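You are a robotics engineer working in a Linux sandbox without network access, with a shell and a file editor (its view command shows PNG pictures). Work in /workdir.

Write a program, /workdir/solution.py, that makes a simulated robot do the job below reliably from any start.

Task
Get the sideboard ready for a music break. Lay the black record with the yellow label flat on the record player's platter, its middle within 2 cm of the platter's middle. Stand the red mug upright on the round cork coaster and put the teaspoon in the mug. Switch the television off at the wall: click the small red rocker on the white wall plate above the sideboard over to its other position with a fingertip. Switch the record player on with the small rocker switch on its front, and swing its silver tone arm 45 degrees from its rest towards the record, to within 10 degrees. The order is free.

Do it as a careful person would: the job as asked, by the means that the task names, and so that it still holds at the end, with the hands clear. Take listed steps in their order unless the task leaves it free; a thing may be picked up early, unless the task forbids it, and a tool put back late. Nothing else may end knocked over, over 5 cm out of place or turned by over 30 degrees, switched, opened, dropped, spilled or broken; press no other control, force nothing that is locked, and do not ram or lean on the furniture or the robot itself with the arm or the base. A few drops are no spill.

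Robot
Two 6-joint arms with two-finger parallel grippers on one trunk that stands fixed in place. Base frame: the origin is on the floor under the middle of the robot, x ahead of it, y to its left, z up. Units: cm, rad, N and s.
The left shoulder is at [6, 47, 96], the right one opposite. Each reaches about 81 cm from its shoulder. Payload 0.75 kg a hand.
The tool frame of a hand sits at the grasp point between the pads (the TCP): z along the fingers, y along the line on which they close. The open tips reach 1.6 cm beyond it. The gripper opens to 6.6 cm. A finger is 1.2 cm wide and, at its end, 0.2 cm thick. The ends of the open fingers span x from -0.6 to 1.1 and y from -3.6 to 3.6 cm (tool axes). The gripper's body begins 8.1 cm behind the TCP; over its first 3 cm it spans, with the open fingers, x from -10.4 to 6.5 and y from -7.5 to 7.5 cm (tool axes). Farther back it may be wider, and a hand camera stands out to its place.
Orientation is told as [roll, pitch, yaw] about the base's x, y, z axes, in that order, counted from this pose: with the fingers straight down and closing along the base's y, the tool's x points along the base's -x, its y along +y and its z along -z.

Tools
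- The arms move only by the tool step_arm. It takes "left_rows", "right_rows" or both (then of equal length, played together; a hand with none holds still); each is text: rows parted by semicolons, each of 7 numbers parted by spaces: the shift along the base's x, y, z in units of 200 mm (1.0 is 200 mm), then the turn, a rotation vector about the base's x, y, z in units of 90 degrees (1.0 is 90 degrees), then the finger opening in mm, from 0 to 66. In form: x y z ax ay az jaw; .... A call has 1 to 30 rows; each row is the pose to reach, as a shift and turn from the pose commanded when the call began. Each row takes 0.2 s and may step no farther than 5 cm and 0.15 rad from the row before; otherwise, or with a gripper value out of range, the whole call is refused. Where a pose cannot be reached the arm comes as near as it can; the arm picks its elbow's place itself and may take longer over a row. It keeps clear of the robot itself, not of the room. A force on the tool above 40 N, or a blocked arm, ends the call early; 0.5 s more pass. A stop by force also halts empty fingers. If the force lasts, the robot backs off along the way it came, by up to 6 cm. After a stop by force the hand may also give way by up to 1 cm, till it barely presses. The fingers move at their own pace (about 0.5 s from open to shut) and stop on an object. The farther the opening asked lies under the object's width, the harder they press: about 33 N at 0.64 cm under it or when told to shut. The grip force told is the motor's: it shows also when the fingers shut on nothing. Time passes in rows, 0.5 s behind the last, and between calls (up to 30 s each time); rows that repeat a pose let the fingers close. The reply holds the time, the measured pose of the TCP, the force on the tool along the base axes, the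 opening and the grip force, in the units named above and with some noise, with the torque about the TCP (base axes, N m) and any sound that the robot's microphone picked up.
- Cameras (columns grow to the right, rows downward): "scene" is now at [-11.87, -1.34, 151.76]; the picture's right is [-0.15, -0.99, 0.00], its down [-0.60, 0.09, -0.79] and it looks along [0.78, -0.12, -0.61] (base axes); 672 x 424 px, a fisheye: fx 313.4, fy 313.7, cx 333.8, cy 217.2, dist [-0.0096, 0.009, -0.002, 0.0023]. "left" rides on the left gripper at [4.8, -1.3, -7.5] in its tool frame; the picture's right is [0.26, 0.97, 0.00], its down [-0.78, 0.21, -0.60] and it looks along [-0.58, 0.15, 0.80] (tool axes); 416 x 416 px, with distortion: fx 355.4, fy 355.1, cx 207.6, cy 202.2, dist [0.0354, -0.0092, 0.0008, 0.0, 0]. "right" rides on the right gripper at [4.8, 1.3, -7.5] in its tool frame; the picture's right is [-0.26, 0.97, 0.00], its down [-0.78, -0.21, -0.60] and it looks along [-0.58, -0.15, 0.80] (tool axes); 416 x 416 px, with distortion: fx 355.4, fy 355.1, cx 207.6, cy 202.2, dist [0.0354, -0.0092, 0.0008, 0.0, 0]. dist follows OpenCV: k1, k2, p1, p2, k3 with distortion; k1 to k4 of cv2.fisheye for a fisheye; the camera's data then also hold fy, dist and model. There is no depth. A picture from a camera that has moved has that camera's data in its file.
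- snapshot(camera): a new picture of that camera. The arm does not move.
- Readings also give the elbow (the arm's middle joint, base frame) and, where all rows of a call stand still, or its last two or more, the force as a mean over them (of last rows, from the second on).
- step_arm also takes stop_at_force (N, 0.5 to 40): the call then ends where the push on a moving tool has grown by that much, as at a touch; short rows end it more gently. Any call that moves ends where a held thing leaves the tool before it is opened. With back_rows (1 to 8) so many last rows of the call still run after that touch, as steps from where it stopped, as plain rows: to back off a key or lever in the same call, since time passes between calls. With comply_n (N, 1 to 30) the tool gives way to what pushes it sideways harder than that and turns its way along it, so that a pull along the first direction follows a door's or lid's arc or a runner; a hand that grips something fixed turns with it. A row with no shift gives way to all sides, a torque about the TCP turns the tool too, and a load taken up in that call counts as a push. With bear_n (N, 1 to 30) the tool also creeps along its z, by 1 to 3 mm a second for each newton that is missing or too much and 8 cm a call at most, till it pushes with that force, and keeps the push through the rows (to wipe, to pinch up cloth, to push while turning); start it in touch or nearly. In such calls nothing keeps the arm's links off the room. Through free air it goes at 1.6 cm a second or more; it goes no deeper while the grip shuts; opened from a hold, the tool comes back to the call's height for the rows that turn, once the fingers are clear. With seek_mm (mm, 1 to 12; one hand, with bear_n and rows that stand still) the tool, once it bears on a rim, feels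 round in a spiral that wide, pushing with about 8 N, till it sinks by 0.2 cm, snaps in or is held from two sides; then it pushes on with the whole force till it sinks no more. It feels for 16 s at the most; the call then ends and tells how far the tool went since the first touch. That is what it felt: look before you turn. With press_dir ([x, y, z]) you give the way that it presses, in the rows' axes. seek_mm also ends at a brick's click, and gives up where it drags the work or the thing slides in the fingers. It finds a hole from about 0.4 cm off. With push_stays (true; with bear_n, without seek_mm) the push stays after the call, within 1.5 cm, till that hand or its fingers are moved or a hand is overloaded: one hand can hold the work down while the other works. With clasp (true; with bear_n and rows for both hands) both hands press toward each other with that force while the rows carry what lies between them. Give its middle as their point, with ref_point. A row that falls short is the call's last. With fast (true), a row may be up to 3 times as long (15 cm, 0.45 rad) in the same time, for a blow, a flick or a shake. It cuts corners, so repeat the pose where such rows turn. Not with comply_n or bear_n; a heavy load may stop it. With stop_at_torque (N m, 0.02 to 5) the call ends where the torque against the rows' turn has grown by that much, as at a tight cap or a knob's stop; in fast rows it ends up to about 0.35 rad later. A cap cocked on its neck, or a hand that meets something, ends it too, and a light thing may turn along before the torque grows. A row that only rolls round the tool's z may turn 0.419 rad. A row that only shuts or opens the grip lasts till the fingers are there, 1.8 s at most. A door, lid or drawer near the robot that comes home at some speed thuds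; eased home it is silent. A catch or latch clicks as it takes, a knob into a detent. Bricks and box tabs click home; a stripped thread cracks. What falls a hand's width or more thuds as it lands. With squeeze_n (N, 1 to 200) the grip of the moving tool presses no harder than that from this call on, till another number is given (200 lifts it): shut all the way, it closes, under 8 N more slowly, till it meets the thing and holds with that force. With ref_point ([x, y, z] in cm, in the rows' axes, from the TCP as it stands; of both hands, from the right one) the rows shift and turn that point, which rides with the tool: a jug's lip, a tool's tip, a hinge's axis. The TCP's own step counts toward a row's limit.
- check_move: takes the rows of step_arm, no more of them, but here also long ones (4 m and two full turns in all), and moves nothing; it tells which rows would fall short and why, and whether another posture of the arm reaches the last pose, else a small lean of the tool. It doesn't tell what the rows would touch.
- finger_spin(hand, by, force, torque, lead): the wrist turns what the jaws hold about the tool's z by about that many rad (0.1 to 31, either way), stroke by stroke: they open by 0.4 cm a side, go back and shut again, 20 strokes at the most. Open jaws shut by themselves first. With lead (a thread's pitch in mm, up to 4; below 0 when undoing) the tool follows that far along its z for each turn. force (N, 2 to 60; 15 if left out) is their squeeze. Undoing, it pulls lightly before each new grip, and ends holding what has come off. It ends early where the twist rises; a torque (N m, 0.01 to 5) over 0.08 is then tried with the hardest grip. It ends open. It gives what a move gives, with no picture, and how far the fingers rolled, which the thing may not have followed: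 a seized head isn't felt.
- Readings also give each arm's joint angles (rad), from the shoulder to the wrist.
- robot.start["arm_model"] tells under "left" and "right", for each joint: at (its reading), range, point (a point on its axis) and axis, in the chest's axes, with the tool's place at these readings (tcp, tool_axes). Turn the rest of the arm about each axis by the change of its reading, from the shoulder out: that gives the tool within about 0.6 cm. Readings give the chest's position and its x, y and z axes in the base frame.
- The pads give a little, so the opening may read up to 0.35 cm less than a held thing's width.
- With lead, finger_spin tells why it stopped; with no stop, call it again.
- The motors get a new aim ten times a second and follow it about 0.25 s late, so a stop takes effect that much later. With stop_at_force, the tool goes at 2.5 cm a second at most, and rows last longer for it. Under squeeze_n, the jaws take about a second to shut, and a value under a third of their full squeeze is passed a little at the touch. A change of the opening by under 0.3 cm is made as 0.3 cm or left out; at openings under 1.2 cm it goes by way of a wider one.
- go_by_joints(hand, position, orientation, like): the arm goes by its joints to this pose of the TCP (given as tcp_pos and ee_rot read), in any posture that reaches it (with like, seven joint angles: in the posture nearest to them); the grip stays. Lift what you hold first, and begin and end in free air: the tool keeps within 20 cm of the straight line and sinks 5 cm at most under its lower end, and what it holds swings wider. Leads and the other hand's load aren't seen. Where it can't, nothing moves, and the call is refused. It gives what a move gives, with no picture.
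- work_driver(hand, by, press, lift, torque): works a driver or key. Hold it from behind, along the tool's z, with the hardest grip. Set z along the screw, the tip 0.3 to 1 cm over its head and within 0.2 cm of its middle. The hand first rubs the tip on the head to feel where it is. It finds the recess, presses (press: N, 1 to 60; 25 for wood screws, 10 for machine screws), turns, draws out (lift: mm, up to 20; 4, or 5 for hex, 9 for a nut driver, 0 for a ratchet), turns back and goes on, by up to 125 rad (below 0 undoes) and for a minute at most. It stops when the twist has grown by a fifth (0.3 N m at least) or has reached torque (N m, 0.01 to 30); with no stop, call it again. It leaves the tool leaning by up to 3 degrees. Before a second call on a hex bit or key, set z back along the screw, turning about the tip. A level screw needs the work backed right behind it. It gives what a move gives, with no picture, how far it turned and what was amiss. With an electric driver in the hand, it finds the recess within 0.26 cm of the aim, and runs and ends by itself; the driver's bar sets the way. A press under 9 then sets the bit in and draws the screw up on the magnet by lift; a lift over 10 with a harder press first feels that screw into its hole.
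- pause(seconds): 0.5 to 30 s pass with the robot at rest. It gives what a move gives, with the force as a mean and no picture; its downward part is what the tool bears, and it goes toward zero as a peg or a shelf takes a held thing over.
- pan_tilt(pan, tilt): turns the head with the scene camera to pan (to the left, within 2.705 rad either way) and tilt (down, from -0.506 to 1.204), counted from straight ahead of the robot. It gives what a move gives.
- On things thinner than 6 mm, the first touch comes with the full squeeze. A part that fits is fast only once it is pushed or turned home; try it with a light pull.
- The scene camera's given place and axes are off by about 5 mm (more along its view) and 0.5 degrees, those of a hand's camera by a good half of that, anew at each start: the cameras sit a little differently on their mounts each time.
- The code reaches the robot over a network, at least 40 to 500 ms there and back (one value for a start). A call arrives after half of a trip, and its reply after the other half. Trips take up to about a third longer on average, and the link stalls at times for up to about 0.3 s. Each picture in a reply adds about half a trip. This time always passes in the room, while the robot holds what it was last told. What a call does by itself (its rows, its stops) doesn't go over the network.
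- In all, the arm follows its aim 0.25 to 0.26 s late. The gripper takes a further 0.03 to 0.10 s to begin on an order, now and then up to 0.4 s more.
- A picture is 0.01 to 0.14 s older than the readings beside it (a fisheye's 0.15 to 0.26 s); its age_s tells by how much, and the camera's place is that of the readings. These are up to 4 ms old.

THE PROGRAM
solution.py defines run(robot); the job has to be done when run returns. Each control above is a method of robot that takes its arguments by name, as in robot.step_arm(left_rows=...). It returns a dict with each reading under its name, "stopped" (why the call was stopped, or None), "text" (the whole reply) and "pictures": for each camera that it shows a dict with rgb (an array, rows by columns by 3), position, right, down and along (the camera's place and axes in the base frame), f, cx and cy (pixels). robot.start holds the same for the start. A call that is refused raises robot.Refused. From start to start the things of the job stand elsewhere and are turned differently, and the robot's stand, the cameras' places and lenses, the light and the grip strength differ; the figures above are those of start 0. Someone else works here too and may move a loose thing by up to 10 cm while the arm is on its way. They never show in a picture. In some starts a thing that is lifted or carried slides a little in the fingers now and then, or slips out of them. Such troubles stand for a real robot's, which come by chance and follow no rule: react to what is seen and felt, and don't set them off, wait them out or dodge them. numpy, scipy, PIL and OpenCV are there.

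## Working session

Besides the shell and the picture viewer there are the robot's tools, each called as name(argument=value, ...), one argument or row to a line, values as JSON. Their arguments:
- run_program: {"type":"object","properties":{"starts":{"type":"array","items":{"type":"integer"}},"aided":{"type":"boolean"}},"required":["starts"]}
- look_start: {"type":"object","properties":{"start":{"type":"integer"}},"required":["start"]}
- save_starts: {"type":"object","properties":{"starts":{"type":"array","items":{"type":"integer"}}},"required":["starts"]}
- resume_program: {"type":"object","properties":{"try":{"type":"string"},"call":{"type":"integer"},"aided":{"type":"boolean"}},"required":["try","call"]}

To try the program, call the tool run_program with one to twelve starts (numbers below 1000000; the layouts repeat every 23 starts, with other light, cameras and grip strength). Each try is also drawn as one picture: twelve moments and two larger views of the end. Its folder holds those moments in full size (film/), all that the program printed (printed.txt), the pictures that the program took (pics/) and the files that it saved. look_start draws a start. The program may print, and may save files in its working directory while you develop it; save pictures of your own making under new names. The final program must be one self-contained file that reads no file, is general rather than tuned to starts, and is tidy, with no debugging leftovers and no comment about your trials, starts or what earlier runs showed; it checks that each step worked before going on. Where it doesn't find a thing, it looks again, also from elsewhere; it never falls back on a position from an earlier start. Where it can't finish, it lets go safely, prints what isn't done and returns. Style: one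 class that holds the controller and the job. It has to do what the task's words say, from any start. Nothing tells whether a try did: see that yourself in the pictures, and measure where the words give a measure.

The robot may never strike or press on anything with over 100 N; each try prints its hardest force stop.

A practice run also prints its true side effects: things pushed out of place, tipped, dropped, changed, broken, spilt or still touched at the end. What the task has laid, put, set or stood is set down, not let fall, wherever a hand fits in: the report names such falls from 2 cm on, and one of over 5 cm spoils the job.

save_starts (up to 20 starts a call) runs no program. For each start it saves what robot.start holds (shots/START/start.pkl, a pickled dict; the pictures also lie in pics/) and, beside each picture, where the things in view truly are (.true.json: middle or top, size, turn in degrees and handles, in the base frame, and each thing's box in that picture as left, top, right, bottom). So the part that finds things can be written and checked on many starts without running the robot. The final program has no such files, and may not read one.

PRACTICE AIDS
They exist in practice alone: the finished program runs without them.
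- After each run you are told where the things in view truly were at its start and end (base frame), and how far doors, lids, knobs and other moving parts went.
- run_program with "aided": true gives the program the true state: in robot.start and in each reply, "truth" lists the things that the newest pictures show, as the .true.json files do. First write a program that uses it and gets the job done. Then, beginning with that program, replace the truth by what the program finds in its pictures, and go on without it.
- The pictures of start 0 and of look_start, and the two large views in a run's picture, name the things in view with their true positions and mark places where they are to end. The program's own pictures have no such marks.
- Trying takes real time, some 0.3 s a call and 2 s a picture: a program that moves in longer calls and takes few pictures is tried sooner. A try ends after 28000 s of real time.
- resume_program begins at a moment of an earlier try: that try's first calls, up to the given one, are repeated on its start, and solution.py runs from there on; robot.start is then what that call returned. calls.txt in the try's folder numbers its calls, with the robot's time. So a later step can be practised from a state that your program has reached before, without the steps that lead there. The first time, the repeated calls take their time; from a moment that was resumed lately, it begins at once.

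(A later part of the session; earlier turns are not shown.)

```bash
cd /workdir/dev; cat c_move.py; cat tail_dev.py; cat tr.sh build.sh ed.py vw.py rv.py o4.py k5.py; ls ../runs
```

```text
    # ------------------------------------------------------------ planning

    def tool_at(self, hand, joints):
        """True poses of the wrist's root and the tool at these joint readings."""
        base, play = self.arm_base(hand, self.errors), self.errors[self.slots[hand + ' play']]
        elbow, wrist, tool = links(hand, joints + self.errors[self.slots[hand + ' joints']])
        return base @ elbow, base @ wrist, base @ tool @ frame(play[:3], play[3:])

    def joints_for(self, hand, pose, near=None):
        """The joint readings that give a true tool pose: all of them, or the one nearest to near."""
        play = self.errors[self.slots[hand + ' play']]
        pose = inverse(self.arm_base(hand, self.errors)) @ pose @ inverse(frame(play[:3], play[3:]))
        found = [wrap(joints - self.errors[self.slots[hand + ' joints']]) for joints in postures(hand, pose)]
        found = [joints for joints in found if (joints > JOINT_LOW).all() and (joints < JOINT_HIGH).all()]
        if near is None:
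            return found
        return min(found, key=lambda joints: abs(joints - near).sum(), default=None)

    def obstacles(self, without=()):
        """All planes of the standing solids, and the row at which each solid begins."""
        carried = [name for name, (parent, _) in self.nodes.items() if parent in HANDS]
        planes = [planes for _, planes in self.solids([*without, *carried])]
        return np.vstack(planes), np.cumsum([0] + [len(p) for p in planes[:-1]])

    def load_of(self, hand):
        """Points of what a hand carries, in its tool frame."""
        name = self.held[hand]
        return hull_points(name, inverse(self.pose(hand)) @ self.pose(name)) if name else np.zeros((0, 3))

    def clearance(self, hand, joints, obstacles, body):
        """How far the forearm and the points that ride on the tool keep from the obstacles."""
        elbow, wrist, tool = self.tool_at(hand, joints)
        forearm = np.linspace(elbow[:3, 3], wrist[:3, 3], 6)[1:]
        return min(gap(obstacles, apply(tool, body)), gap(obstacles, forearm) - 4.5)

    def rate(self, hand, stroke, obstacles, body, least=0.5, easy=0.4):
        """Rates a straight stroke through some poses: (score, joints along it).

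        None if it leaves less room than least or less comfort than easy.
        """
        best = None
        for joints in self.joints_for(hand, stroke[0]):
            path = [joints]
            for pose in stroke[1:]:
                joints = self.joints_for(hand, pose, joints)
                if joints is None or abs(joints - path[-1]).max() > 0.9:
                    break
                path.append(joints)
            else:
                score = min(map(comfort, path)) - 0.05 * abs(path[0][[3, 5]]).sum()
                if min(map(comfort, path)) > easy and (best is None or score > best[0]):
                    best = score, path
        if best is None:
            return None
        room = min(self.clearance(hand, joints, obstacles, body) for joints in best[1])
        return (best[0] + min(room - least, 2.5) / 2, best[1]) if room >= least else None

    def way_is_clear(self, hand, start, goal, obstacles, body):
        """Whether the arm may go straight by its joints; near the ends it may be as close as they are."""
        path = np.linspace(start, goal, int(abs(goal - start) @ [16, 16, 12, 4, 6, 4]) + 3)
        tools = np.array([self.tool_at(hand, joints)[2] for joints in path])
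        if self.held[hand] in ('mug', 'record'):
            upright = (inverse(self.pose(hand)) @ self.pose(self.held[hand]))[:3, 2]
            if (tools[:, 2, :3] @ upright).min() < np.cos(42 * DEG):
                return False
        room = np.array([self.clearance(hand, joints, obstacles, body) for joints in path])
        needed = [room[end] - 0.5 + 0.1 * np.linalg.norm(tools[:, :3, 3] - tools[end, :3, 3], axis=1) for end in (0, -1)]
        return (room >= np.minimum(3.0, np.minimum(*needed))).all()

    def routes(self, hand, goal):
        """Clear ways to a posture, as lists of postures, the short ones first."""
        start, obstacles = self.joints[hand], self.obstacles()
        body = np.vstack([hand_points(self.opening[hand]), self.load_of(hand)])
        stops = [start, goal]
        for end, (rise, inward) in itertools.product((start, goal), ((6, 0), (12, 5), (20, 12), (8, 14))):
            pose = self.tool_at(hand, end)[2]
            pose[:3, 3] += rise * UP + inward * unit((SHOULDER[hand] - pose[:3, 3]) * (1, 1, 0))
            stops.append(self.joints_for(hand, pose, end))
        stops += [(a + b) / 2 - (0, 0.15, 0, 0, 0, 0) for a, b in zip(stops[2:6], stops[6:]) if a is not None and b is not None]
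        for share, rise in itertools.product((0.25, 0.5, 0.75), (2, 8)):
            between = line(raised(self.pose(hand), rise), raised(self.tool_at(hand, goal)[2], rise))
            stops += self.joints_for(hand, between[int(share * len(between))])
        stops = stops[:2] + [q for q in stops[2:] + [PARKED[hand]]
                             if q is not None and self.clearance(hand, q, obstacles, body) > 3]
        ways = [(0, *middle, 1) for count in range(4) for middle in itertools.permutations(range(2, len(stops)), count)]
        cost = np.array([[0.6 + np.linalg.norm((a - b) * (2, 2, 2, 1, 1, 1)) for b in stops] for a in stops])
        if self.held[hand]:                     # a load is carried low
            cost += 0.1 * np.maximum([links(hand, q)[2][2, 3] - self.place(hand)[2] for q in stops], 0)
        clear = {}
        for way in sorted(ways, key=lambda way: cost[way[:-1], way[1:]].sum()):
            legs = list(zip(way, way[1:]))
            if all(clear.get(leg, True) for leg in legs):
                for a, b in legs:
                    if (a, b) not in clear:
                        clear[a, b] = self.way_is_clear(hand, stops[a], stops[b], obstacles, body)
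                if all(clear[leg] for leg in legs):
                    yield [stops[k] for k in way[1:]]

    def viewpoints(self, hand, target, distance, sights, owner, least=4.0):
        """Rated postures from which a hand's camera sees a point above the fingertips.

        sights are the (azimuth, tilt) pairs along which it may look.
        """
        obstacles, body = self.obstacles(), hand_points(WIDE)
        to_tool = inverse(self.nodes[hand + ' camera'][1] @ spin(0, 11 * DEG))
        found = []
        for azimuth, tilt in sights:
            camera = backed(pointing(target, azimuth * DEG, tilt * DEG), distance)
            if self.visible(np.array([target]), camera[:3, 3], owner, 1.5)[0]:
                for roll in np.arange(0, 360, 30) * DEG:
                    rated = self.rate(hand, [camera @ spin(2, roll) @ to_tool], obstacles, body, least)
                    found += [(rated[0] - 0.004 * tilt, rated[1][0])] if rated else []
        return found

    # ------------------------------------------------------------ moving

    def command(self, call, **arguments):
        reply = getattr(self.robot, call)(**arguments)
        self.take_readings(reply)
        return reply

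    def step(self, hand, rows, **options):
        text = '; '.join(' '.join(f'{value:.5f}' for value in (*row, 10 * self.jaws[hand])) for row in rows)
        return self.command('step_arm', **{hand + '_rows': text}, **options)

    def aim_for(self, hand, joints, heading):
        """The command that brings the joints to these angles when they come this way."""
        forward, backward = lags(hand, joints) + self.extra_lags[hand]
        return joints - (forward + backward + heading * (forward - backward)) / 2

    def note_motion(self, hand, aim, heading, free, may_stop=False):
        """Keeps a move's aim, which a stop sets to where the arm is. In free air the rest of the lag is learnt."""
        stopped = self.reply['stopped']
        if stopped:
            aim, heading = self.aim_for(hand, self.joints[hand], 0), np.zeros(6)
        elif free:
            left_over = self.aim_for(hand, self.joints[hand], heading) - aim
            shares = np.array([1 + heading, 1 - heading]) / 2
            self.extra_lags[hand] = np.clip(self.extra_lags[hand] + shares * left_over, -DEG, DEG)
        self.aim[hand], self.heading[hand] = aim, heading
        if stopped and not may_stop:
            raise RuntimeError(f'the {hand} arm was {stopped}')

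    def go_by_joints(self, hand, goal):
        """One straight leg in joint space, halved where the tool would swing far off the line or it is refused."""
        start = self.joints[hand]
        track = np.array([links(hand, joints)[2][:3, 3] for joints in np.linspace(start, goal, 13)])
        if (np.linalg.norm(track - np.linspace(track[0], track[-1], 13), axis=1).max() < 15
                and track[:, 2].min() > min(track[[0, -1], 2]) - 3.5):
            heading = np.clip(self.heading[hand] + (goal - start) / (0.1 * DEG), -1, 1)
            self.extra_lags[hand] = np.zeros((2, 6))
            aim = np.clip(self.aim_for(hand, goal, heading), JOINT_LOW, JOINT_HIGH)
            pose = links(hand, aim)[2] @ spin(1, np.pi)
            try:
                self.command('go_by_joints', hand=hand, position=pose[:3, 3].tolist(),
                             orientation=Rotation.from_matrix(pose[:3, :3]).as_euler('xyz').tolist(),
                             like=np.insert(aim * JOINT_SIGN[hand], 2, 0).tolist())
                return self.note_motion(hand, aim, heading, free=True)
            except self.robot.Refused:
                if abs(goal - start).max() < 0.5:
                    raise
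        self.go_by_joints(hand, (start + goal) / 2)
        self.go_by_joints(hand, goal)

    def travel(self, hand, goal):
        """Takes an arm through free air to a posture."""
        for _ in range(4):
            if abs(goal - self.joints[hand]).max() < 2 * DEG:
                return
            for route in itertools.islice(self.routes(hand, goal), 6):
                before = self.joints[hand]
                try:
                    for posture in route:
                        self.go_by_joints(hand, posture)
                    return
                except self.robot.Refused:
                    if abs(before - self.joints[hand]).max() > DEG:
                        break
            else:
                break
        raise RuntimeError(f'the {hand} arm finds no clear way')

    def glide(self, hand, *goals, step=1.0, touch=False):
        """Moves a tool along straight lines through true poses; returns how far short of the last it ends.

        With touch it may end against something.
        """
        poses = [self.pose(hand)]
        for goal in goals:
            poses += line(poses[-1], goal, step)
        joints, heading, aims = self.joints[hand], self.heading[hand], [links(hand, self.aim[hand])[2]]
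        for pose in poses[1:]:
            wanted = self.joints_for(hand, pose, joints)
            if wanted is None or abs(wanted - joints).max() > 0.8:
                raise RuntimeError(f'the {hand} arm cannot follow its line')
            joints, heading = wanted, np.clip(heading + (wanted - joints) / (0.1 * DEG), -1, 1)
            aim = self.aim_for(hand, joints, heading)
            aims += line(aims[-1], links(hand, aim)[2], 2.5)
        for first in range(0, len(aims) - 1, 30):
            rows = [[*(pose[:3, 3] - aims[first][:3, 3]) / 20, *turn_of(pose @ inverse(aims[first])) / (90 * DEG)]
                    for pose in aims[first + 1:first + 31]]
            if self.step(hand, rows)['stopped']:
                break
        self.note_motion(hand, aim, heading, free=not touch)
        return np.linalg.norm(self.place(hand) - goals[-1][:3, 3])

    def press(self, hand, direction, distance, force):
        """Moves a tool's aim slowly on along a direction, till the push has grown by the force."""
        shifts = np.linspace(0, distance, 31)[1:, None] * direction
        self.step(hand, np.c_[shifts / 20, np.zeros((30, 3))], stop_at_force=force)
        aim = min(postures(hand, frame(shifts[-1]) @ links(hand, self.aim[hand])[2]),
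                  key=lambda joints: abs(joints - self.aim[hand]).sum(), default=self.aim[hand])
        self.note_motion(hand, aim, self.heading[hand], free=False, may_stop=True)

    def settle(self, hand, *goals, within=0.25):
        """Glides to a pose in free air and corrects what friction and sag leave over."""
        short = self.glide(hand, *goals)
        for slack in (1, 1.5):
            if short > within * slack:
                short = self.glide(hand, goals[-1])

    def set_jaws(self, hand, opening, squeeze=200):
        if opening != self.jaws[hand]:
            self.jaws[hand] = opening
            self.step(hand, np.zeros((1, 6)), squeeze_n=squeeze)

    def withdraw(self, hand):
        """Draws a hand away from its work: upward if it points down, else level and backward at first."""
        tool = self.pose(hand)
        if tool[2, 2] < -np.cos(47 * DEG):
            self.glide(hand, raised(tool, 3), raised(backed(tool, 3), 5))
        else:
            back = frame(-4 * unit(tool[:3, 2] * (1, 1, 0))) @ raised(tool, 0.2)
            self.glide(hand, back, raised(backed(back, 2), 4))
        self.set_jaws(hand, WIDE)

    def park(self, hand):
        self.travel(hand, PARKED[hand])

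import pickle, traceback, time
class Dev(MusicBreak):
    "practice only: logs calls and views"
    LOG, VIEWS = [], []
    def say(self, *a): print(f"[{self.reply['t']:.0f}]", *a, file=self.out, flush=True)
    def command(self, call, **k):
        try: r = super().command(call, **k)
        except self.robot.Refused as e:
            self.say('REFUSED', e, np.round(k.get('like', 0), 2), 'from', self.joints[k.get('hand', 'right')]); raise
        self.LOG.append((call, k, {n: v for n, v in r.items() if n != 'pictures'}))
        h = k.get('hand') or ('left' if 'left_rows' in k else 'right')
        tx = r['text']; snd = [l for l in tx.split('\n') if 'sound' in l.lower() or 'click' in l or 'thud' in l]
        self.say(' ', len(self.LOG), call[:4], h[0], self.place(h).round(2), 'jaw', self.opening[h], 'F', r[h + '_ft_force'], r['stopped'] or '', *snd)
        return r
    def snapshot(self, eye):
        v = super().snapshot(eye); v['n'] = len(self.VIEWS)
        self.VIEWS.append(dict(eye=eye, picture=v['picture'], fits=[], reply={n: x for n, x in self.reply.items() if n != 'pictures'}, before=self.state()))
        return v
    def state(self):
        import copy
        return copy.deepcopy({k: v for k, v in self.__dict__.items() if k not in ('robot', 'out', 'reply', 'overview')})
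    def learn(self, view, names=LANDMARKS):
        view.pop('fit', None); view['shares'] = {}
        ok = super().learn(view, names)
        if 'fit' in view:
            self.VIEWS[view['n']]['fits'].append(dict(fit=view['fit'], ok=ok, poses={n: self.pose(n) for n in [*self.nodes, *HANDS]}))
            self.say('view', view['n'], view['eye'], {k: round(float(x), 2) for k, x in view['shares'].items()}, 'z2 %.0f' % view['fit'][-1], 'ok' if ok else 'NONE')
        return ok
    def find(self, view, name):
        ok = super().find(view, name)
        self.say('find', view['n'], name, ok, 'score %.2f' % view.get('scores', {}).get(name, 0), *((self.place(name).round(2), round(yaw_of(self.pose(name)) / DEG)) if ok else ()))
        return ok
    def best_turn(self, view, pose, yaws, cue, *a, **k):
        r = super().best_turn(view, pose, yaws, cue, *a, **k); self.say('turn', view['n'], cue, '%.1f %.2f' % (r[0] / DEG, r[1])); return r
    def match(self, view, names):
        r = super().match(view, names)
        if len(names) == 1 and 'rocker' in names[0] and view['eye'] != 'scene': self.say('   match', r[2])
        return r
    def see_through(self, chore, **k):
        def logged():
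            try: return chore()
            except Exception as e:
                self.say('!!', repr(e)); raise
        return super().see_through(logged, **k)
    def glide(self, hand, *goals, **k):
        d = super().glide(hand, *goals, **k)
        self.say('   glide err', (self.place(hand) - goals[-1][:3, 3]).round(2), 'rot %.1f' % (np.linalg.norm(turn_of(inverse(self.pose(hand)) @ goals[-1])) / DEG))
        return d
def _wrap(n):
    def f(self, *a, **k):
        self.say('>>', n, *[x for x in a if isinstance(x, (str, float))])
        r = getattr(MusicBreak, n)(self, *a, **k)
        if isinstance(r, (int, float, bool, np.floating, np.bool_)): self.say('<<', n, r)
        return r
    return f
for _n in 'inspect push_record set_aside pick set_down swing_tone_arm tone_arm_angle rocker_lean press_rocker search holds lay_record stand_mug put_spoon_in all_in_place'.split():
    if hasattr(MusicBreak, _n): setattr(Dev, _n, _wrap(_n))
ONLY = []
def run(robot):
    np.set_printoptions(precision=2, suppress=True, linewidth=200)
    Dev.out = open('trace.txt', 'w'); Dev.LOG, Dev.VIEWS = [], []
    job = Dev(robot)
    try:
        if ONLY:
            job.see_through(job.find_things)
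            for c in ONLY: print(c, job.see_through((lambda: job.switch(c)) if 'rocker' in c else getattr(job, c)))
        else: job.work()
    except Exception:
        print(traceback.format_exc()[-700:])
    pickle.dump(dict(start=robot.start, log=Dev.LOG, views=Dev.VIEWS, end=job.state()), open('log.pkl', 'wb'))
# tr.sh run from to : trace between robot times, without the plain moves unless $4
awk -v a=$2 -v b=$3 '{t=substr($1,2)+0} t>=a&&t<=b' /workdir/runs/$1/trace.txt | sed 's/np.float64//g; s/  */ /g' | grep -v "${4:-^$}" | grep -v '{} z2 0 NONE' | cut -c1-170
cd /workdir/dev; cat a_head.py b_model.py c_move.py d_job.py tail_${1:-dev}.py > ../solution.py; python -m py_compile ../solution.py
class Ed:
    def __init__(s,p): s.p='/workdir/dev/'+p;s.s=open(s.p).read()
    def __call__(s,a,b):
        assert s.s.count(a)==1,(s.s.count(a),a);s.s=s.s.replace(a,b);open(s.p,'w').write(s.s)
A,B,C,D,T=(Ed(p) for p in('a_head.py','b_model.py','c_move.py','d_job.py','tail_dev.py'))
"vw.py run cols scale views..: draws the last fit of each logged view"
from off import *
L=pickle.load(open(f'/workdir/runs/{sys.argv[1]}/log.pkl','rb'));ims=[]
for k in map(int,sys.argv[4:]):
    v=L['views'][k];w={'picture':v['picture']}
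    if v['fits']: w['fit']=v['fits'][-1]['fit']
    im=draw(w,float(sys.argv[3]));cv2.putText(im,str(k),(4,18),0,.6,(0,255,255),2);ims.append(im)
H=max(i.shape[0] for i in ims);W=max(i.shape[1] for i in ims)
tile([np.pad(i,((0,H-i.shape[0]),(0,W-i.shape[1]),(0,0))) for i in ims],int(sys.argv[2]))
"replays a logged view: m,view=redo(L,k)"
from off import *
import copy
def load(run): return pickle.load(open(f'/workdir/runs/{run}/log.pkl','rb'))
def redo(L,k):
    v=L['views'][k];rb=Fake(L['start']);m=MusicBreak(rb);m.__dict__.update(copy.deepcopy(v['before']));m.reply=v['reply'];rb.pic=v['picture']
    if 'player' in m.nodes and 'platter' not in m.nodes: m.put('platter',frame(PLATTER),np.zeros(6),'player')
    return m,m.snapshot(v['eye'])
from off import *
st=pickle.load(open('../shots/0/start.pkl','rb'))
def world(s):
    m=MusicBreak(Fake(st));T=LAY[s];o=np.array(T['sea songs record']['centre'])-[60,-31,78.1];Z=np.zeros(6)
    m.put('player',frame(o+[52.4,12,69]),Z);m.put('tone arm',frame(TONE_PIVOT),Z,'player');m.put('player rocker',frame(PLAYER_ROCKER),Z,'player');m.put('platter',frame(PLATTER),Z,'player')
    m.put('wall plate',frame(o+[75.5,-29.3,96.8]),Z);m.put('wall rocker',np.eye(4),Z,'wall plate');m.put('radio',frame(o+[54.4,-56,69]),Z)
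    for n in('record','jar'): m.put(n,frame(o+[60,-31,78]),Z)
    t=T['red mug'];m.put('mug',frame([*t['centre'][:2],69])@spin(2,t['yaw']*DEG)@frame((-1.65,0,0)),Z)
    m.put('coaster',frame([*T['cork coaster']['centre'][:2],69]),Z);t=T['teaspoon'];m.put('spoon',frame([*t['centre'][:2],69])@spin(2,(t['yaw']+90)*DEG),Z)
    m.calibrated={'right'};return m
def desc(p): z=p[:3,2];return f"az{np.degrees(np.arctan2(z[1],z[0])):.0f} t{np.degrees(np.arccos(-z[2])):.0f}"
def do(m,n,sup=None):
    sup=sup or GOES_TO[n];p=m.plan(n,sup)
    if p is None: return None
    h,stk,q=p;held=in_hand(n,stk[-1]);g=m.pose(n)@stk[-1];b=m.best_placing(h,n,sup,held,q,m.obstacles([n]));e=m.pose(sup)@b[1][-1]
    m.put(n,m.pose('platter') if n=='record' else e@held,np.zeros(6));return f"{n[:3]} {h[0]} {desc(g)}>{desc(e)} {b[0]:.1f}"+(" short %.1f"%np.linalg.norm((b[1][-1]@held)[:2,3]) if n=="record" else "")
class Stop(Exception): pass
def strokes(m):
    out=[]
    def bs(options,opening,name):
        obstacles,body,rated=m.obstacles([name]),hand_points(opening),[]
        for (liking,stroke,tag),hand in itertools.product(options,HANDS):
            e=m.rate(hand,stroke,obstacles,body[body[:,2]<-1])
            if e and m.clearance(hand,e[1][0],obstacles,hand_points(WIDE))>1: rated.append((round(float(e[0]+liking+.3*(hand in m.calibrated)),1),hand[0],tag if np.ndim(tag)==1 else desc(tag)+' x%.1f y%.1f like %.1f'%(tag[2,0],tag[2,1],liking)))
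        out.append(f'{name[:4]} {len(rated)} {sorted(rated)[-2:]}');raise Stop
    m.best_stroke=bs
    for f in (lambda:m.press_rocker('wall rocker',-1,6),lambda:m.swing_tone_arm(0),lambda:m.press_rocker('player rocker',1,6)):
        try: f()
        except Stop: pass
    return out
def one(s):
    m=world(s);o=[do(m,'record'),do(m,'mug'),do(m,'spoon')];o=o[:0] if len(sys.argv)==6 else o
    return s,*o,*(strokes(m) if s in (0,1,2,6,17) else ())
if __name__=='__main__':
    from multiprocessing import Pool
    for r in Pool(2).map(one,map(int,sys.argv[1:]) if sys.argv[1:] else range(23)): print(*r,sep=' | ')
from rv import *
first=True
for run in sys.argv[1:]:
    L=load(run);m=MusicBreak(Fake(L['start']));prev=None
    for i,(call,k,r) in enumerate(L['log']):
        if 'stop_at_force' in k:
            h='left' if 'left_rows' in k else 'right'
            extra=[l for l in r['text'].split('\n') if not l.startswith(('left_','right_','t:','chest','head'))]
            print(run[4:],h[0],'dt %.1f'%(r['t']-prev['t']),'moved',np.array(r[h+'_tcp_pos'])-prev[h+'_tcp_pos'],'F0',prev[h+'_ft_force'],'F',r[h+'_ft_force'],r.get(h+'_mean force'),str(r['stopped'])[:90]);first=False
        prev=r
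003_start0
004_start0
005_start0
005_start23
005_start46
006_start3
006_start4
006_start5
006_start8
007_start3
008_start3
009_start0
009_start1
009_start2
009_start6
010_start0
010_start1
010_start17
011_start17
011_start2
012_start17
013_start17
014_start118
014_start119
014_start122
014_start124
014_start127
014_start136
```

```bash
cd /workdir/dev
sh tr.sh 014_start118 0 1000 'glide err\|  match' | head -300; ls ../runs/014_start118 ../runs/014_start118/film
```

```text
[0] >> search player wall plate record radio
[1] 1 pan_ r [ 37.02 -36.33 109.91] jaw 6.59 F [-5.0, -1.7, -4.5] 
[3] 2 go_b r [ 29.96 -57.11 111.15] jaw 6.59 F [9.0, -1.9, 8.3] 
[5] 3 go_b l [ 43.79 30.8 114.62] jaw 6.59 F [15.4, -6.8, 11.3] 
[7] 4 go_b l [ 30.86 54.66 111.22] jaw 6.59 F [9.3, 1.3, 8.8] 
[7] view 0 scene {'player': 1.0, 'platter': 0.8} z2 2 ok
[7] find 0 player True score 0.53 [52.31 12.35 69. ] 1
[7] view 0 scene {'wall rocker': 1.0} z2 3 ok
[7] find 0 wall plate True score 0.00 [ 76.2 -29.25 96.8 ] 0
[7] view 0 scene {'record': 1.0} z2 14 ok
[7] find 0 record True score 1.00 [ 59.4 -30.73 78.97] 0
[7] find 0 radio True score 0.82 [ 55. -56.5 69. ] 0
[7] find 0 mug True score 0.97 [ 38. -51. 69.] 0
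[7] turn 0 red 0.0 0.10
[7] find 0 coaster True score 0.92 [ 52. -11.5 69. ] 0
[7] find 0 spoon True score 0.55 [ 44.5 -25.5 69. ] 30
[7] >> lay_record
[7] >> inspect record
[12] 5 go_b r [37.91 -1.3 97.79] jaw 6.59 F [-10.1, -16.3, -3.1] 
[12] view 2 right {'player': 0.87, 'platter': 0.96} z2 0 ok
[16] 6 go_b r [ 52.31 -28.2 106.09] jaw 6.59 F [17.6, 7.3, 5.7] 
[16] view 3 right {'record': 1.0} z2 1 ok
[19] 7 go_b r [ 53.05 -0.67 117.64] jaw 6.59 F [-10.8, -8.7, 3.8] 
[21] 8 go_b r [ 39.72 7.39 101.19] jaw 6.59 F [-8.0, -20.1, -3.9] 
[21] view 4 right {'player': 0.92, 'platter': 1.0, 'player rocker': 1.0, 'record': 1.0} z2 4 ok
[23] 9 go_b r [ 58.12 -25.13 99.58] jaw 6.59 F [-0.7, 0.4, -8.5] 
[23] view 5 right {'record': 1.0} z2 3 ok
[23] find 5 record True score 0.98 [ 59.97 -30.71 78.34] 0
[23] >> pick record right
[30] 10 go_b r [ 53.1 -26.54 101.46] jaw 6.59 F [16.0, 12.5, -1.8] 
[32] 11 go_b r [ 47.64 -23.65 82.07] jaw 6.59 F [2.5, 2.3, 4.2] 
[32] view 6 right {'record': 0.99} z2 2 ok
[33] 12 step r [ 47.6 -23.8 82.31] jaw 4.0 F [2.6, 2.5, 3.2] 
[35] 13 step r [ 49.41 -24.53 79.27] jaw 4.0 F [-8.2, -6.5, 8.5] 
[37] 14 step r [ 52.79 -26.58 78.95] jaw 4.0 F [-9.8, -7.9, 7.8] 
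[38] 15 step r [ 52.83 -26.57 78.95] jaw 0.13 F [-6.3, -6.1, 7.2] 
[40] 16 step r [ 52.6 -26.78 83.28] jaw 0.1 F [8.8, 8.5, -11.9] 
[40] >> holds right
[40] view 7 right {'record': 0.95} z2 1 ok
[40] << holds True
[40] >> set_down record platter right
[43] 17 go_b r [46.69 2.44 92.55] jaw 0.1 F [0.2, 0.2, -9.9] 
[44] 18 go_b r [44.78 11.16 84.8 ] jaw 0.1 F [-8.4, -15.8, 6.8] 
[44] >> holds right
[44] view 8 right {'platter': 0.96, 'record': 0.95} z2 1 ok
[44] << holds True
[44] view 9 scene {'player': 1.0, 'wall rocker': 1.0, 'record': 0.84} z2 1 ok
[47] 19 step r [44.72 11.08 82.02] jaw 0.1 F [-10.0, -16.7, 7.5] 
[49] 20 step r [45.23 11.36 78.92] jaw 0.45 F [-9.9, -14.3, 10.6] 
[51] 21 step r [45.28 11.3 78.93] jaw 2.94 F [0.3, -0.2, -2.0] 
[54] 22 step r [40.83 7.73 83.95] jaw 2.94 F [7.7, 14.4, -10.8] 
[55] 23 step r [40.79 7.71 83.97] jaw 6.56 F [6.7, 15.5, -10.2] 
[55] >> lay_record
[55] >> inspect record
[58] 24 go_b r [ 54.83 -23.7 105.51] jaw 6.56 F [14.7, 6.8, -0.9] 
[60] 25 go_b r [ 30.06 -57. 110.84] jaw 6.56 F [10.1, -3.2, 5.8] 
[62] 26 go_b l [ 43.09 14.88 101.95] jaw 6.59 F [-14.2, 13.1, -7.1] 
[62] view 11 left {'player': 0.16, 'record': 0.82} z2 9 ok
[66] 27 go_b l [ 52.37 19.06 103.18] jaw 6.59 F [18.8, -11.2, 5.4] 
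[66] view 12 left {'player': 0.12, 'record': 0.66} z2 2 ok
[71] 28 go_b l [ 51.6 15.82 103.96] jaw 6.59 F [-6.5, 6.3, -0.2] 
[71] view 13 left {'player': 0.32, 'record': 0.82} z2 2 ok
[74] 29 go_b l [50.45 15.14 97.51] jaw 6.59 F [-14.1, 16.8, -5.1] 
[74] view 14 left {'player': 0.68} z2 16 ok
[74] view 14 left {'record': 0.74} z2 2 ok
[74] find 14 record True score 0.87 [48.9 14.8 76.51] 0
[74] >> push_record
[78] 30 go_b l [38.7 12.03 83.18] jaw 6.59 F [13.2, -14.4, -4.3] 
[78] view 15 left {'player': 1.0, 'record': 0.76} z2 10 ok
[80] 31 step l [38.64 11.66 83.23] jaw 4.0 F [12.1, -14.2, -4.4] 
[82] 32 step l [39.83 8.68 77.46] jaw 4.0 F [2.4, -2.4, 5.3] 
[86] 33 step l [45.39 11.97 77.03] jaw 4.0 F [-14.4, 12.9, 2.8] 
[88] 34 step l [44.35 11.27 82.28] jaw 4.0 F [0.6, -0.1, -9.3] 
[89] 35 step l [44.36 11.24 82.41] jaw 6.59 F [1.1, 0.3, -8.5] 
[89] >> lay_record
[89] >> inspect record
[91] 36 go_b l [49.09 14.88 97.09] jaw 6.59 F [0.8, -0.9, -7.4] 
[91] view 16 left {'player': 1.0} z2 8 ok
[91] view 16 left {'record': 0.89} z2 6 ok
[91] find 16 record True score 0.96 [53.03 16.04 76.97] 0
[91] << lay_record True
[91] >> stand_mug
[91] >> inspect coaster
[94] 37 go_b l [ 30.71 55.04 110.79] jaw 6.59 F [9.3, 1.1, 8.5] 
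[96] 38 go_b r [ 44. -16.91 87.84] jaw 6.56 F [-11.6, -8.5, 1.6] 
[96] view 17 right {'coaster': 0.83} z2 1 ok
[96] find 17 coaster True score 0.92 [ 52.47 -11.34 69. ] 0
[96] >> inspect mug
[99] 39 go_b r [ 36.6 -46.21 96.46] jaw 6.56 F [15.4, 1.5, -1.1] 
[99] view 18 right {'mug': 0.77} z2 5 ok
[99] find 18 mug True score 0.37 [ 38.57 -50.14 69. ] 0
[99] turn 18 red 355.0 0.25
[99] >> pick mug right
[103] 40 go_b r [ 36. -47.46 84.03] jaw 6.56 F [1.6, 0.4, 6.4] 
[103] view 19 right {'mug': 0.83} z2 1 ok
[104] 41 step r [ 35.87 -47.47 83.96] jaw 3.55 F [0.0, 1.2, 4.6] 
[106] 42 step r [ 35.85 -47.65 80.98] jaw 3.55 F [2.1, 1.4, 6.1] 
[108] 43 step r [ 35.7 -47.77 76.99] jaw 3.55 F [3.0, 1.4, 6.4] 
[109] 44 step r [ 35.61 -47.77 76.88] jaw 0.51 F [-0.1, 1.2, 6.0] 
[111] 45 step r [ 35.52 -47.79 81.2 ] jaw 0.51 F [-0.8, -0.3, -14.2] 
[111] >> holds right
[111] view 20 right {'mug': 0.64} z2 1 ok
[111] << holds True
[111] >> set_down mug coaster right
[114] 46 go_b r [ 30.35 -47.59 92.92] jaw 0.51 F [12.6, 0.6, -5.7] 
[116] 47 go_b r [ 49.03 -12.41 87.23] jaw 0.45 F [-20.3, -18.5, -4.2] 
[117] 48 go_b r [ 48.97 -12.56 81.17] jaw 0.45 F [-3.5, -3.5, 2.4] 
[117] >> holds right
[117] view 21 right {'mug': 0.26} z2 1 NONE
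[117] view 22 scene {'player': 0.94, 'player rocker': 1.0, 'wall rocker': 1.0, 'record': 0.78} z2 5 ok
[117] << holds True
[117] view 23 scene {'player': 0.94, 'player rocker': 1.0, 'wall rocker': 1.0, 'record': 0.87} z2 1 ok
[121] 49 step r [ 49.07 -12.39 78.17] jaw 0.45 F [2.8, 3.8, 1.4] 
[122] 50 step r [ 49.14 -12.31 77.42] jaw 0.45 F [-6.9, -6.0, 6.7] 
[124] 51 step r [ 49.16 -12.33 77.47] jaw 3.46 F [-12.9, -11.6, 0.1] 
[126] 52 step r [ 48.96 -11.84 85.5 ] jaw 3.46 F [-0.2, -1.5, -8.1] 
[127] 53 step r [ 48.97 -11.73 85.8 ] jaw 6.59 F [-2.5, -3.1, -7.9] 
[127] >> stand_mug
[127] >> inspect mug
[129] 54 go_b r [ 49.31 -15.14 97.25] jaw 6.59 F [17.2, 15.8, 1.6] 
[129] view 24 right {'player': 1.0, 'record': 0.41} z2 1 ok
[129] view 24 right {'mug': 0.82} z2 3 ok
[129] find 24 mug True score 0.37 [ 53.58 -11.58 69.6 ] 0
[129] turn 24 red 40.0 0.20
[129] view 24 right {'coaster': 0.0} z2 0 NONE
[129] view 24 right {'coaster': 0.0} z2 0 NONE
[129] view 24 right {'coaster': 0.11} z2 0 NONE
[129] find 24 coaster False score 0.16
[129] << stand_mug True
[129] >> put_spoon_in
[129] >> inspect mug
[132] 55 go_b r [ 52.26 -11.52 97.68] jaw 6.59 F [-15.1, -13.6, -2.8] 
[132] view 25 right {'mug': 0.96} z2 0 ok
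[132] find 25 mug True score 0.26 [ 53.43 -11.64 69.6 ] 0
[132] turn 25 red 40.0 0.26
[132] >> inspect spoon
[135] 56 go_b r [ 43.91 -24.39 90.07] jaw 6.59 F [11.5, 11.0, -4.7] 
[135] view 26 right {'spoon': 0.8} z2 0 ok
[135] find 26 spoon True score 0.92 [ 45.63 -24.5 69. ] 38
[135] >> pick spoon right
[140] 57 go_b r [ 42.4 -27.07 75.42] jaw 6.59 F [2.9, 2.2, 6.4] 
[140] view 27 right {'spoon': 0.75} z2 0 ok
[141] 58 step r [ 42.29 -27.1 75.43] jaw 3.2 F [-4.8, -2.5, 4.0] 
[143] 59 step r [ 42.43 -27.15 72.04] jaw 3.2 F [-9.7, -5.7, 6.7] 
[144] 60 step r [ 42.45 -27.09 70.76] jaw 3.2 F [-15.0, -9.0, 17.2] 
[145] 61 step r [ 42.58 -27.18 70.78] jaw 2.43 F [1.1, -1.0, 0.3] stopped in row 1 (right hand): the force on the tool passed its limit at 40 N (the readings are from aft
[147] 62 step r [ 42.34 -27.18 75.5 ] jaw 1.09 F [12.2, 5.0, -10.3] 
[147] >> holds right
[147] view 28 right {'spoon': 1.0} z2 0 ok
[147] << holds True
[147] >> set_down spoon mug right
[150] 63 go_b r [ 42.44 -27.11 81.38] jaw 0.0 F [2.7, 1.8, 2.0] stopped (right hand): the held thing left the tool; the commanded pose is now the measured one
[150] !! RuntimeError('the right arm was stopped (right hand): the held thing left the tool; the commanded pose is now the measured one')
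[150] >> holds right
[150] << holds False
[151] 64 step r [ 42.46 -27.15 81.37] jaw 2.59 F [2.2, 1.7, 0.2] 
[154] 65 step r [ 42.39 -27.32 89.12] jaw 2.59 F [0.2, 0.4, -9.0] 
[155] 66 step r [ 42.41 -27.29 89.26] jaw 6.59 F [-0.3, -0.4, -8.9] 
[155] >> put_spoon_in
[155] >> inspect mug
[156] 67 go_b r [ 49.76 -15.1 97.13] jaw 6.59 F [-20.8, -10.3, -5.2] 
[156] view 29 right {'mug': 0.81} z2 3 ok
[156] find 29 mug True score 0.43 [ 53.49 -11.85 69.6 ] 0
[156] turn 29 red 40.0 0.21
[156] >> inspect spoon
[156] >> search spoon
[158] 68 pan_ r [ 49.86 -15.03 97.33] jaw 6.59 F [-19.4, -9.9, -4.3] 
[161] 69 go_b r [ 30.52 -56.42 111.51] jaw 6.59 F [8.4, -2.3, 8.8] 
[161] view 30 scene {'player': 0.93, 'player rocker': 1.0, 'wall rocker': 1.0, 'record': 0.92} z2 1 ok
[161] find 30 spoon True score 0.47 [ 41.5 -29. 69. ] 45
[164] 70 go_b r [ 42.72 -29.02 90.1 ] jaw 6.59 F [-14.4, -6.7, -0.7] 
[164] view 31 right {'spoon': 0.8} z2 1 ok
[164] find 31 spoon True score 0.90 [ 41.45 -28.55 69. ] 41
[164] >> pick spoon right
[169] 71 go_b r [ 38.25 -31.28 75.3 ] jaw 6.59 F [11.9, 4.3, -8.6] 
[169] view 32 right {'spoon': 0.79} z2 0 ok
[171] 72 step r [ 38.16 -31.36 75.35] jaw 3.2 F [4.5, 1.1, -9.5] 
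[172] 73 step r [ 38.42 -31.14 71.99] jaw 3.2 F [-7.8, -5.2, 7.6] 
[174] 74 step r [ 38.58 -31. 70.71] jaw 3.2 F [-8.0, -4.1, 14.7] 
[175] 75 step r [ 38.81 -31.17 70.71] jaw 1.09 F [-4.7, -4.2, 13.6] 
[176] 76 step r [ 38.52 -31.09 74.97] jaw 1.09 F [10.1, 4.3, -10.5] 
[176] >> holds right
[176] view 33 right {'spoon': 0.91} z2 1 ok
[176] << holds True
[176] >> set_down spoon mug right
[179] 77 go_b r [ 48.37 -25.27 90.37] jaw 0.0 F [0.5, 2.5, 6.1] stopped (right hand): the held thing left the tool; the commanded pose is now the measured one
[179] !! RuntimeError('the right arm was stopped (right hand): the held thing left the tool; the commanded pose is now the measured one')
[179] >> holds right
[179] << holds False
[181] 78 step r [ 48.27 -25.33 90.17] jaw 2.59 F [2.5, 1.9, 0.2] 
[184] 79 step r [ 46.53 -24.79 96.62] jaw 2.59 F [0.3, 0.2, -7.4] 
[185] 80 step r [ 46.51 -24.75 96.75] jaw 6.59 F [5.4, 4.2, -4.7] 
[185] >> put_spoon_in
[185] >> inspect mug
[187] 81 go_b r [ 46.82 -11.83 96.68] jaw 6.59 F [-8.2, -10.7, 0.8] 
[187] view 34 right {'mug': 0.82} z2 6 ok
[187] find 34 mug True score 0.35 [ 53.87 -11.54 69.6 ] 0
[187] turn 34 red 40.0 0.25
[187] >> inspect spoon
[187] >> search spoon
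[189] 82 pan_ r [ 46.98 -11.65 96.86] jaw 6.59 F [-7.9, -10.7, -0.1] 
[191] 83 go_b r [ 30.56 -56.47 111.31] jaw 6.59 F [9.7, -2.5, 4.9] 
[191] view 35 scene {'player': 0.93, 'player rocker': 1.0, 'wall rocker': 1.0, 'record': 0.95} z2 1 ok
[191] find 35 spoon True score 0.83 [ 53. -34.5 69. ] -112
[195] 84 go_b r [ 48.14 -33.46 89.6 ] jaw 6.59 F [-13.8, -8.0, 0.5] 
[195] view 36 right {'spoon': 0.87} z2 1 ok
[195] find 36 spoon True score 0.78 [ 53.01 -34.66 69. ] -111
[195] >> set_aside spoon
[199] 85 go_b r [ 30.8 -56.59 111.26] jaw 6.59 F [9.6, -2.0, 7.1] 
[199] view 37 scene {'player': 0.93, 'player rocker': 1.0, 'wall rocker': 1.0, 'record': 0.95} z2 0 ok
[199] !! RuntimeError('neither arm can bring the spoon to the mug')
[199] >> put_spoon_in
[199] >> inspect mug
[231] 86 go_b r [ 51.12 -17.53 96.68] jaw 6.59 F [-14.4, -6.5, 0.0] 
[231] view 38 right {'mug': 0.87} z2 2 ok
[231] find 38 mug True score 0.41 [ 53.61 -11.51 69.6 ] 0
[231] turn 38 red 40.0 0.19
[231] >> inspect spoon
[233] 87 go_b r [ 50.21 -31.1 89.63] jaw 6.59 F [16.5, 4.7, -2.4] 
[233] view 39 right {'spoon': 0.89} z2 0 ok
[233] find 39 spoon True score 0.80 [ 53.04 -34.16 69. ] -111
[233] >> set_aside spoon
[237] 88 go_b r [ 30.76 -56.58 111.29] jaw 6.59 F [9.2, -2.5, 5.9] 
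[237] view 40 scene {'player': 0.93, 'player rocker': 1.0, 'wall rocker': 1.0, 'record': 0.95} z2 0 ok
[237] !! RuntimeError('neither arm can bring the spoon to the mug')
[237] >> put_spoon_in
[237] >> inspect mug
[270] 89 go_b r [ 53.47 -12.85 97.64] jaw 6.59 F [-19.3, -11.4, -2.9] 
[270] view 41 right {'mug': 0.96} z2 0 ok
[270] find 41 mug True score 0.35 [ 53.42 -11.65 69.6 ] 0
[270] turn 41 red 40.0 0.24
[270] >> inspect spoon
[272] 90 go_b r [ 53.67 -29.82 89.64] jaw 6.59 F [2.0, 0.5, 3.7] 
[272] view 42 right {'spoon': 0.84} z2 1 ok
[272] find 42 spoon True score 0.78 [ 52.96 -34.11 69. ] -110
[272] >> set_aside spoon
[276] 91 go_b r [ 30.73 -56.65 111.28] jaw 6.59 F [9.3, -1.6, 8.4] 
[276] view 43 scene {'player': 0.93, 'player rocker': 1.0, 'wall rocker': 1.0, 'record': 0.95} z2 0 ok
[276] !! RuntimeError('neither arm can bring the spoon to the mug')
[276] >> put_spoon_in
[276] >> inspect mug
[309] 92 go_b r [ 52.75 -12.67 97.75] jaw 6.59 F [-15.3, -9.7, -3.1] 
[309] view 44 right {'mug': 0.96} z2 0 ok
[309] find 44 mug True score 0.32 [ 53.63 -11.56 69.6 ] 0
[309] turn 44 red 40.0 0.25
[309] >> inspect spoon
[312] 93 go_b r [ 52.35 -29.67 89.69] jaw 6.59 F [16.2, 6.3, -2.6] 
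[312] view 45 right {'spoon': 0.84} z2 1 ok
[312] find 45 spoon True score 0.73 [ 53.19 -34.02 69. ] -110
[312] >> set_aside spoon
[316] 94 go_b r [ 30.73 -56.73 111.23] jaw 6.59 F [9.6, -2.7, 6.0] 
[316] view 46 scene {'player': 0.93, 'player rocker': 1.0, 'wall rocker': 1.0, 'record': 0.97} z2 0 ok
[316] !! RuntimeError('neither arm can bring the spoon to the mug')
[316] >> put_spoon_in
[316] >> inspect mug
[349] 95 go_b r [ 48.32 -15.31 96.83] jaw 6.59 F [-11.6, -8.3, 0.6] 
[349] view 47 right {'mug': 0.87} z2 1 ok
[349] find 47 mug True score 0.45 [ 53.81 -11.46 69.6 ] 0
[349] turn 47 red 40.0 0.23
[349] >> inspect spoon
[352] 96 go_b r [ 44.94 -29.32 87.83] jaw 6.59 F [-1.7, 0.5, 2.9] 
[352] view 48 right {'spoon': 0.7} z2 1 ok
[352] find 48 spoon True score 0.82 [ 52.79 -34.15 69. ] -113
[352] >> set_aside spoon
[356] 97 go_b r [ 30.85 -56.62 111.14] jaw 6.59 F [10.9, -2.2, 6.2] 
[356] view 49 scene {'player': 0.93, 'player rocker': 1.0, 'wall rocker': 1.0, 'record': 0.97} z2 0 ok
[356] !! RuntimeError('neither arm can bring the spoon to the mug')
[356] >> put_spoon_in
[356] >> inspect mug
[388] 98 go_b r [ 53.88 -30.12 119.87] jaw 6.59 F [-11.6, -4.3, -5.4] 
[391] 99 go_b r [ 47.3 -12.02 96.78] jaw 6.59 F [-9.0, -11.7, -2.5] 
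[391] view 50 right {'mug': 0.82} z2 4 ok
[391] find 50 mug True score 0.38 [ 53.89 -11.63 69.6 ] 0
[391] turn 50 red 40.0 0.25
[391] >> inspect spoon
[393] 100 go_b r [ 51.49 -28.61 89.32] jaw 6.59 F [-0.8, -1.0, 4.1] 
[393] view 51 right {'spoon': 0.83} z2 1 ok
[393] find 51 spoon True score 0.74 [ 53.34 -34.12 69. ] -110
[393] >> set_aside spoon
[397] 101 go_b r [ 57.51 -38.44 116.68] jaw 6.59 F [15.4, 3.5, 0.2] 
[400] 102 go_b r [ 30.79 -56.72 111.26] jaw 6.59 F [10.3, -1.6, 5.5] 
[400] view 52 scene {'player': 0.93, 'player rocker': 1.0, 'wall rocker': 1.0, 'record': 0.97} z2 0 ok
[400] !! RuntimeError('neither arm can bring the spoon to the mug')
[400] >> rocker_lean wall rocker
[433] 103 go_b r [ 61.9 -30.61 100.51] jaw 6.59 F [-11.1, -8.6, 1.9] 
[435] 104 go_b r [ 71.22 -22.82 94.56] jaw 6.59 F [-16.3, -12.3, 6.6] 
[435] match {'wall rocker': (0.825)}
[435] match {'wall rocker': (1.0)}
[435] match {'wall rocker': (1.0)}
[435] match {'wall rocker': (1.0)}
[435] match {'wall rocker': (1.0)}
[435] view 53 right {'wall rocker': 1.0} z2 10 ok
[435] << rocker_lean -0.20752279771326024
[435] >> press_rocker wall rocker -1.0
[439] 105 go_b r [ 58.28 -27.52 102.47] jaw 6.59 F [13.2, 8.6, -5.8] 
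[442] 106 go_b r [ 61.34 -10.27 97.45] jaw 6.59 F [-13.9, -9.2, 0.8] 
[443] 107 go_b r [ 64.87 -17.34 93.36] jaw 6.59 F [-14.7, -9.5, 3.1] 
[445] 108 go_b r [ 70.55 -27.87 100.23] jaw 6.59 F [-13.8, -6.5, 2.2] 
[445] view 54 right {'wall rocker': 1.0} z2 1 ok
[447] 109 step r [ 70.53 -27.73 100. ] jaw 0.0 F [-17.1, -9.0, 0.8] 
../runs/014_start118:
calls.txt
film
film.png
log.pkl
pics
printed.txt
solution.py
trace.txt

../runs/014_start118/film:
00_0s.png
01_19s.png
02_51s.png
03_78s.png
04_103s.png
05_135s.png
06_161s.png
07_231s.png
08_309s.png
09_388s.png
10_521s.png
11_529s.png
```

```bash
cd /workdir/dev; export OMP_NUM_THREADS=1 OPENBLAS_NUM_THREADS=1; cat ../runs/014_start118/printed.txt | head -20; python vw.py 014_start118 3 1.1 27 28 32 33 36 39; for r in 119 122 124 127 136; do echo == $r; grep -A9 '>> pick spoon' ../runs/014_start$r/trace.txt | grep step | tail -3| cut -c1-150;  grep -A16 '>> pick spoon' ../runs/014_start$r/trace.txt | grep step | tail -3| cut -c1-150; done
```

```text
Trouble: the right arm was stopped (right hand): the held thing left the tool; the commanded pose is now the measured one
Trouble: the right arm was stopped (right hand): the held thing left the tool; the commanded pose is now the measured one
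Trouble: neither arm can bring the spoon to the mug
Trouble: neither arm can bring the spoon to the mug
Trouble: neither arm can bring the spoon to the mug
Trouble: neither arm can bring the spoon to the mug
Trouble: neither arm can bring the spoon to the mug
Trouble: neither arm can bring the spoon to the mug
Not done: put the teaspoon in the mug (neither arm can bring the spoon to the mug).
== 119
[141]   53 step r [ 40.78 -25.12  70.82] jaw 3.18 F [-16.2, -8.1, 18.2] 
[142]   54 step r [ 40.96 -25.07  70.84] jaw 1.08 F [-9.8, -4.4, 14.1] 
[144]   55 step r [ 40.72 -25.17  74.87] jaw 1.08 F [8.3, 6.2, -9.7] 
[141]   53 step r [ 40.78 -25.12  70.82] jaw 3.18 F [-16.2, -8.1, 18.2] 
[142]   54 step r [ 40.96 -25.07  70.84] jaw 1.08 F [-9.8, -4.4, 14.1] 
[144]   55 step r [ 40.72 -25.17  74.87] jaw 1.08 F [8.3, 6.2, -9.7] 
== 122
[126]   60 step r [ 48.27 -33.12  70.65] jaw 3.19 F [-15.4, -3.0, 9.0] 
[127]   61 step r [ 48.39 -33.09  70.64] jaw 1.13 F [-15.8, -3.2, 7.5] 
[129]   62 step r [ 48.31 -33.09  75.05] jaw 1.13 F [16.4, 2.9, -8.5] 
[126]   60 step r [ 48.27 -33.12  70.65] jaw 3.19 F [-15.4, -3.0, 9.0] 
[127]   61 step r [ 48.39 -33.09  70.64] jaw 1.13 F [-15.8, -3.2, 7.5] 
[129]   62 step r [ 48.31 -33.09  75.05] jaw 1.13 F [16.4, 2.9, -8.5] 
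== 124
[117]   51 step r [ 49.23 -15.08  71.03] jaw 3.01 F [-13.2, -11.6, 14.3] 
[118]   52 step r [ 49.3  -14.94  71.  ] jaw 1.09 F [-10.2, -6.5, 14.0] 
[119]   53 step r [ 49.35 -14.89  74.98] jaw 1.09 F [17.6, 12.3, -9.3] 
[117]   51 step r [ 49.23 -15.08  71.03] jaw 3.01 F [-13.2, -11.6, 14.3] 
[118]   52 step r [ 49.3  -14.94  71.  ] jaw 1.09 F [-10.2, -6.5, 14.0] 
[119]   53 step r [ 49.35 -14.89  74.98] jaw 1.09 F [17.6, 12.3, -9.3] 
== 127
[172]   77 step r [ 48.76 -21.54  71.09] jaw 3.2 F [-11.4, -6.0, 11.8] 
[173]   78 step r [ 48.9  -21.95  71.05] jaw 1.09 F [-14.2, -10.0, 13.2] 
[174]   79 step r [ 48.47 -21.75  74.91] jaw 1.09 F [14.8, 8.3, -9.0] 
[172]   77 step r [ 48.76 -21.54  71.09] jaw 3.2 F [-11.4, -6.0, 11.8] 
[173]   78 step r [ 48.9  -21.95  71.05] jaw 1.09 F [-14.2, -10.0, 13.2] 
[174]   79 step r [ 48.47 -21.75  74.91] jaw 1.09 F [14.8, 8.3, -9.0] 
== 136
[130]   60 step r [ 42.25 -17.44  70.71] jaw 3.19 F [-8.6, -9.9, 7.6] 
[131]   61 step r [ 42.25 -17.42  70.66] jaw 1.09 F [-10.2, -13.3, 7.0] 
[133]   62 step r [ 41.99 -17.57  74.81] jaw 1.09 F [12.4, 13.5, -10.1] 
[130]   60 step r [ 42.25 -17.44  70.71] jaw 3.19 F [-8.6, -9.9, 7.6] 
[131]   61 step r [ 42.25 -17.42  70.66] jaw 1.09 F [-10.2, -13.3, 7.0] 
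[133]   62 step r [ 41.99 -17.57  74.81] jaw 1.09 F [12.4, 13.5, -10.1] 
```

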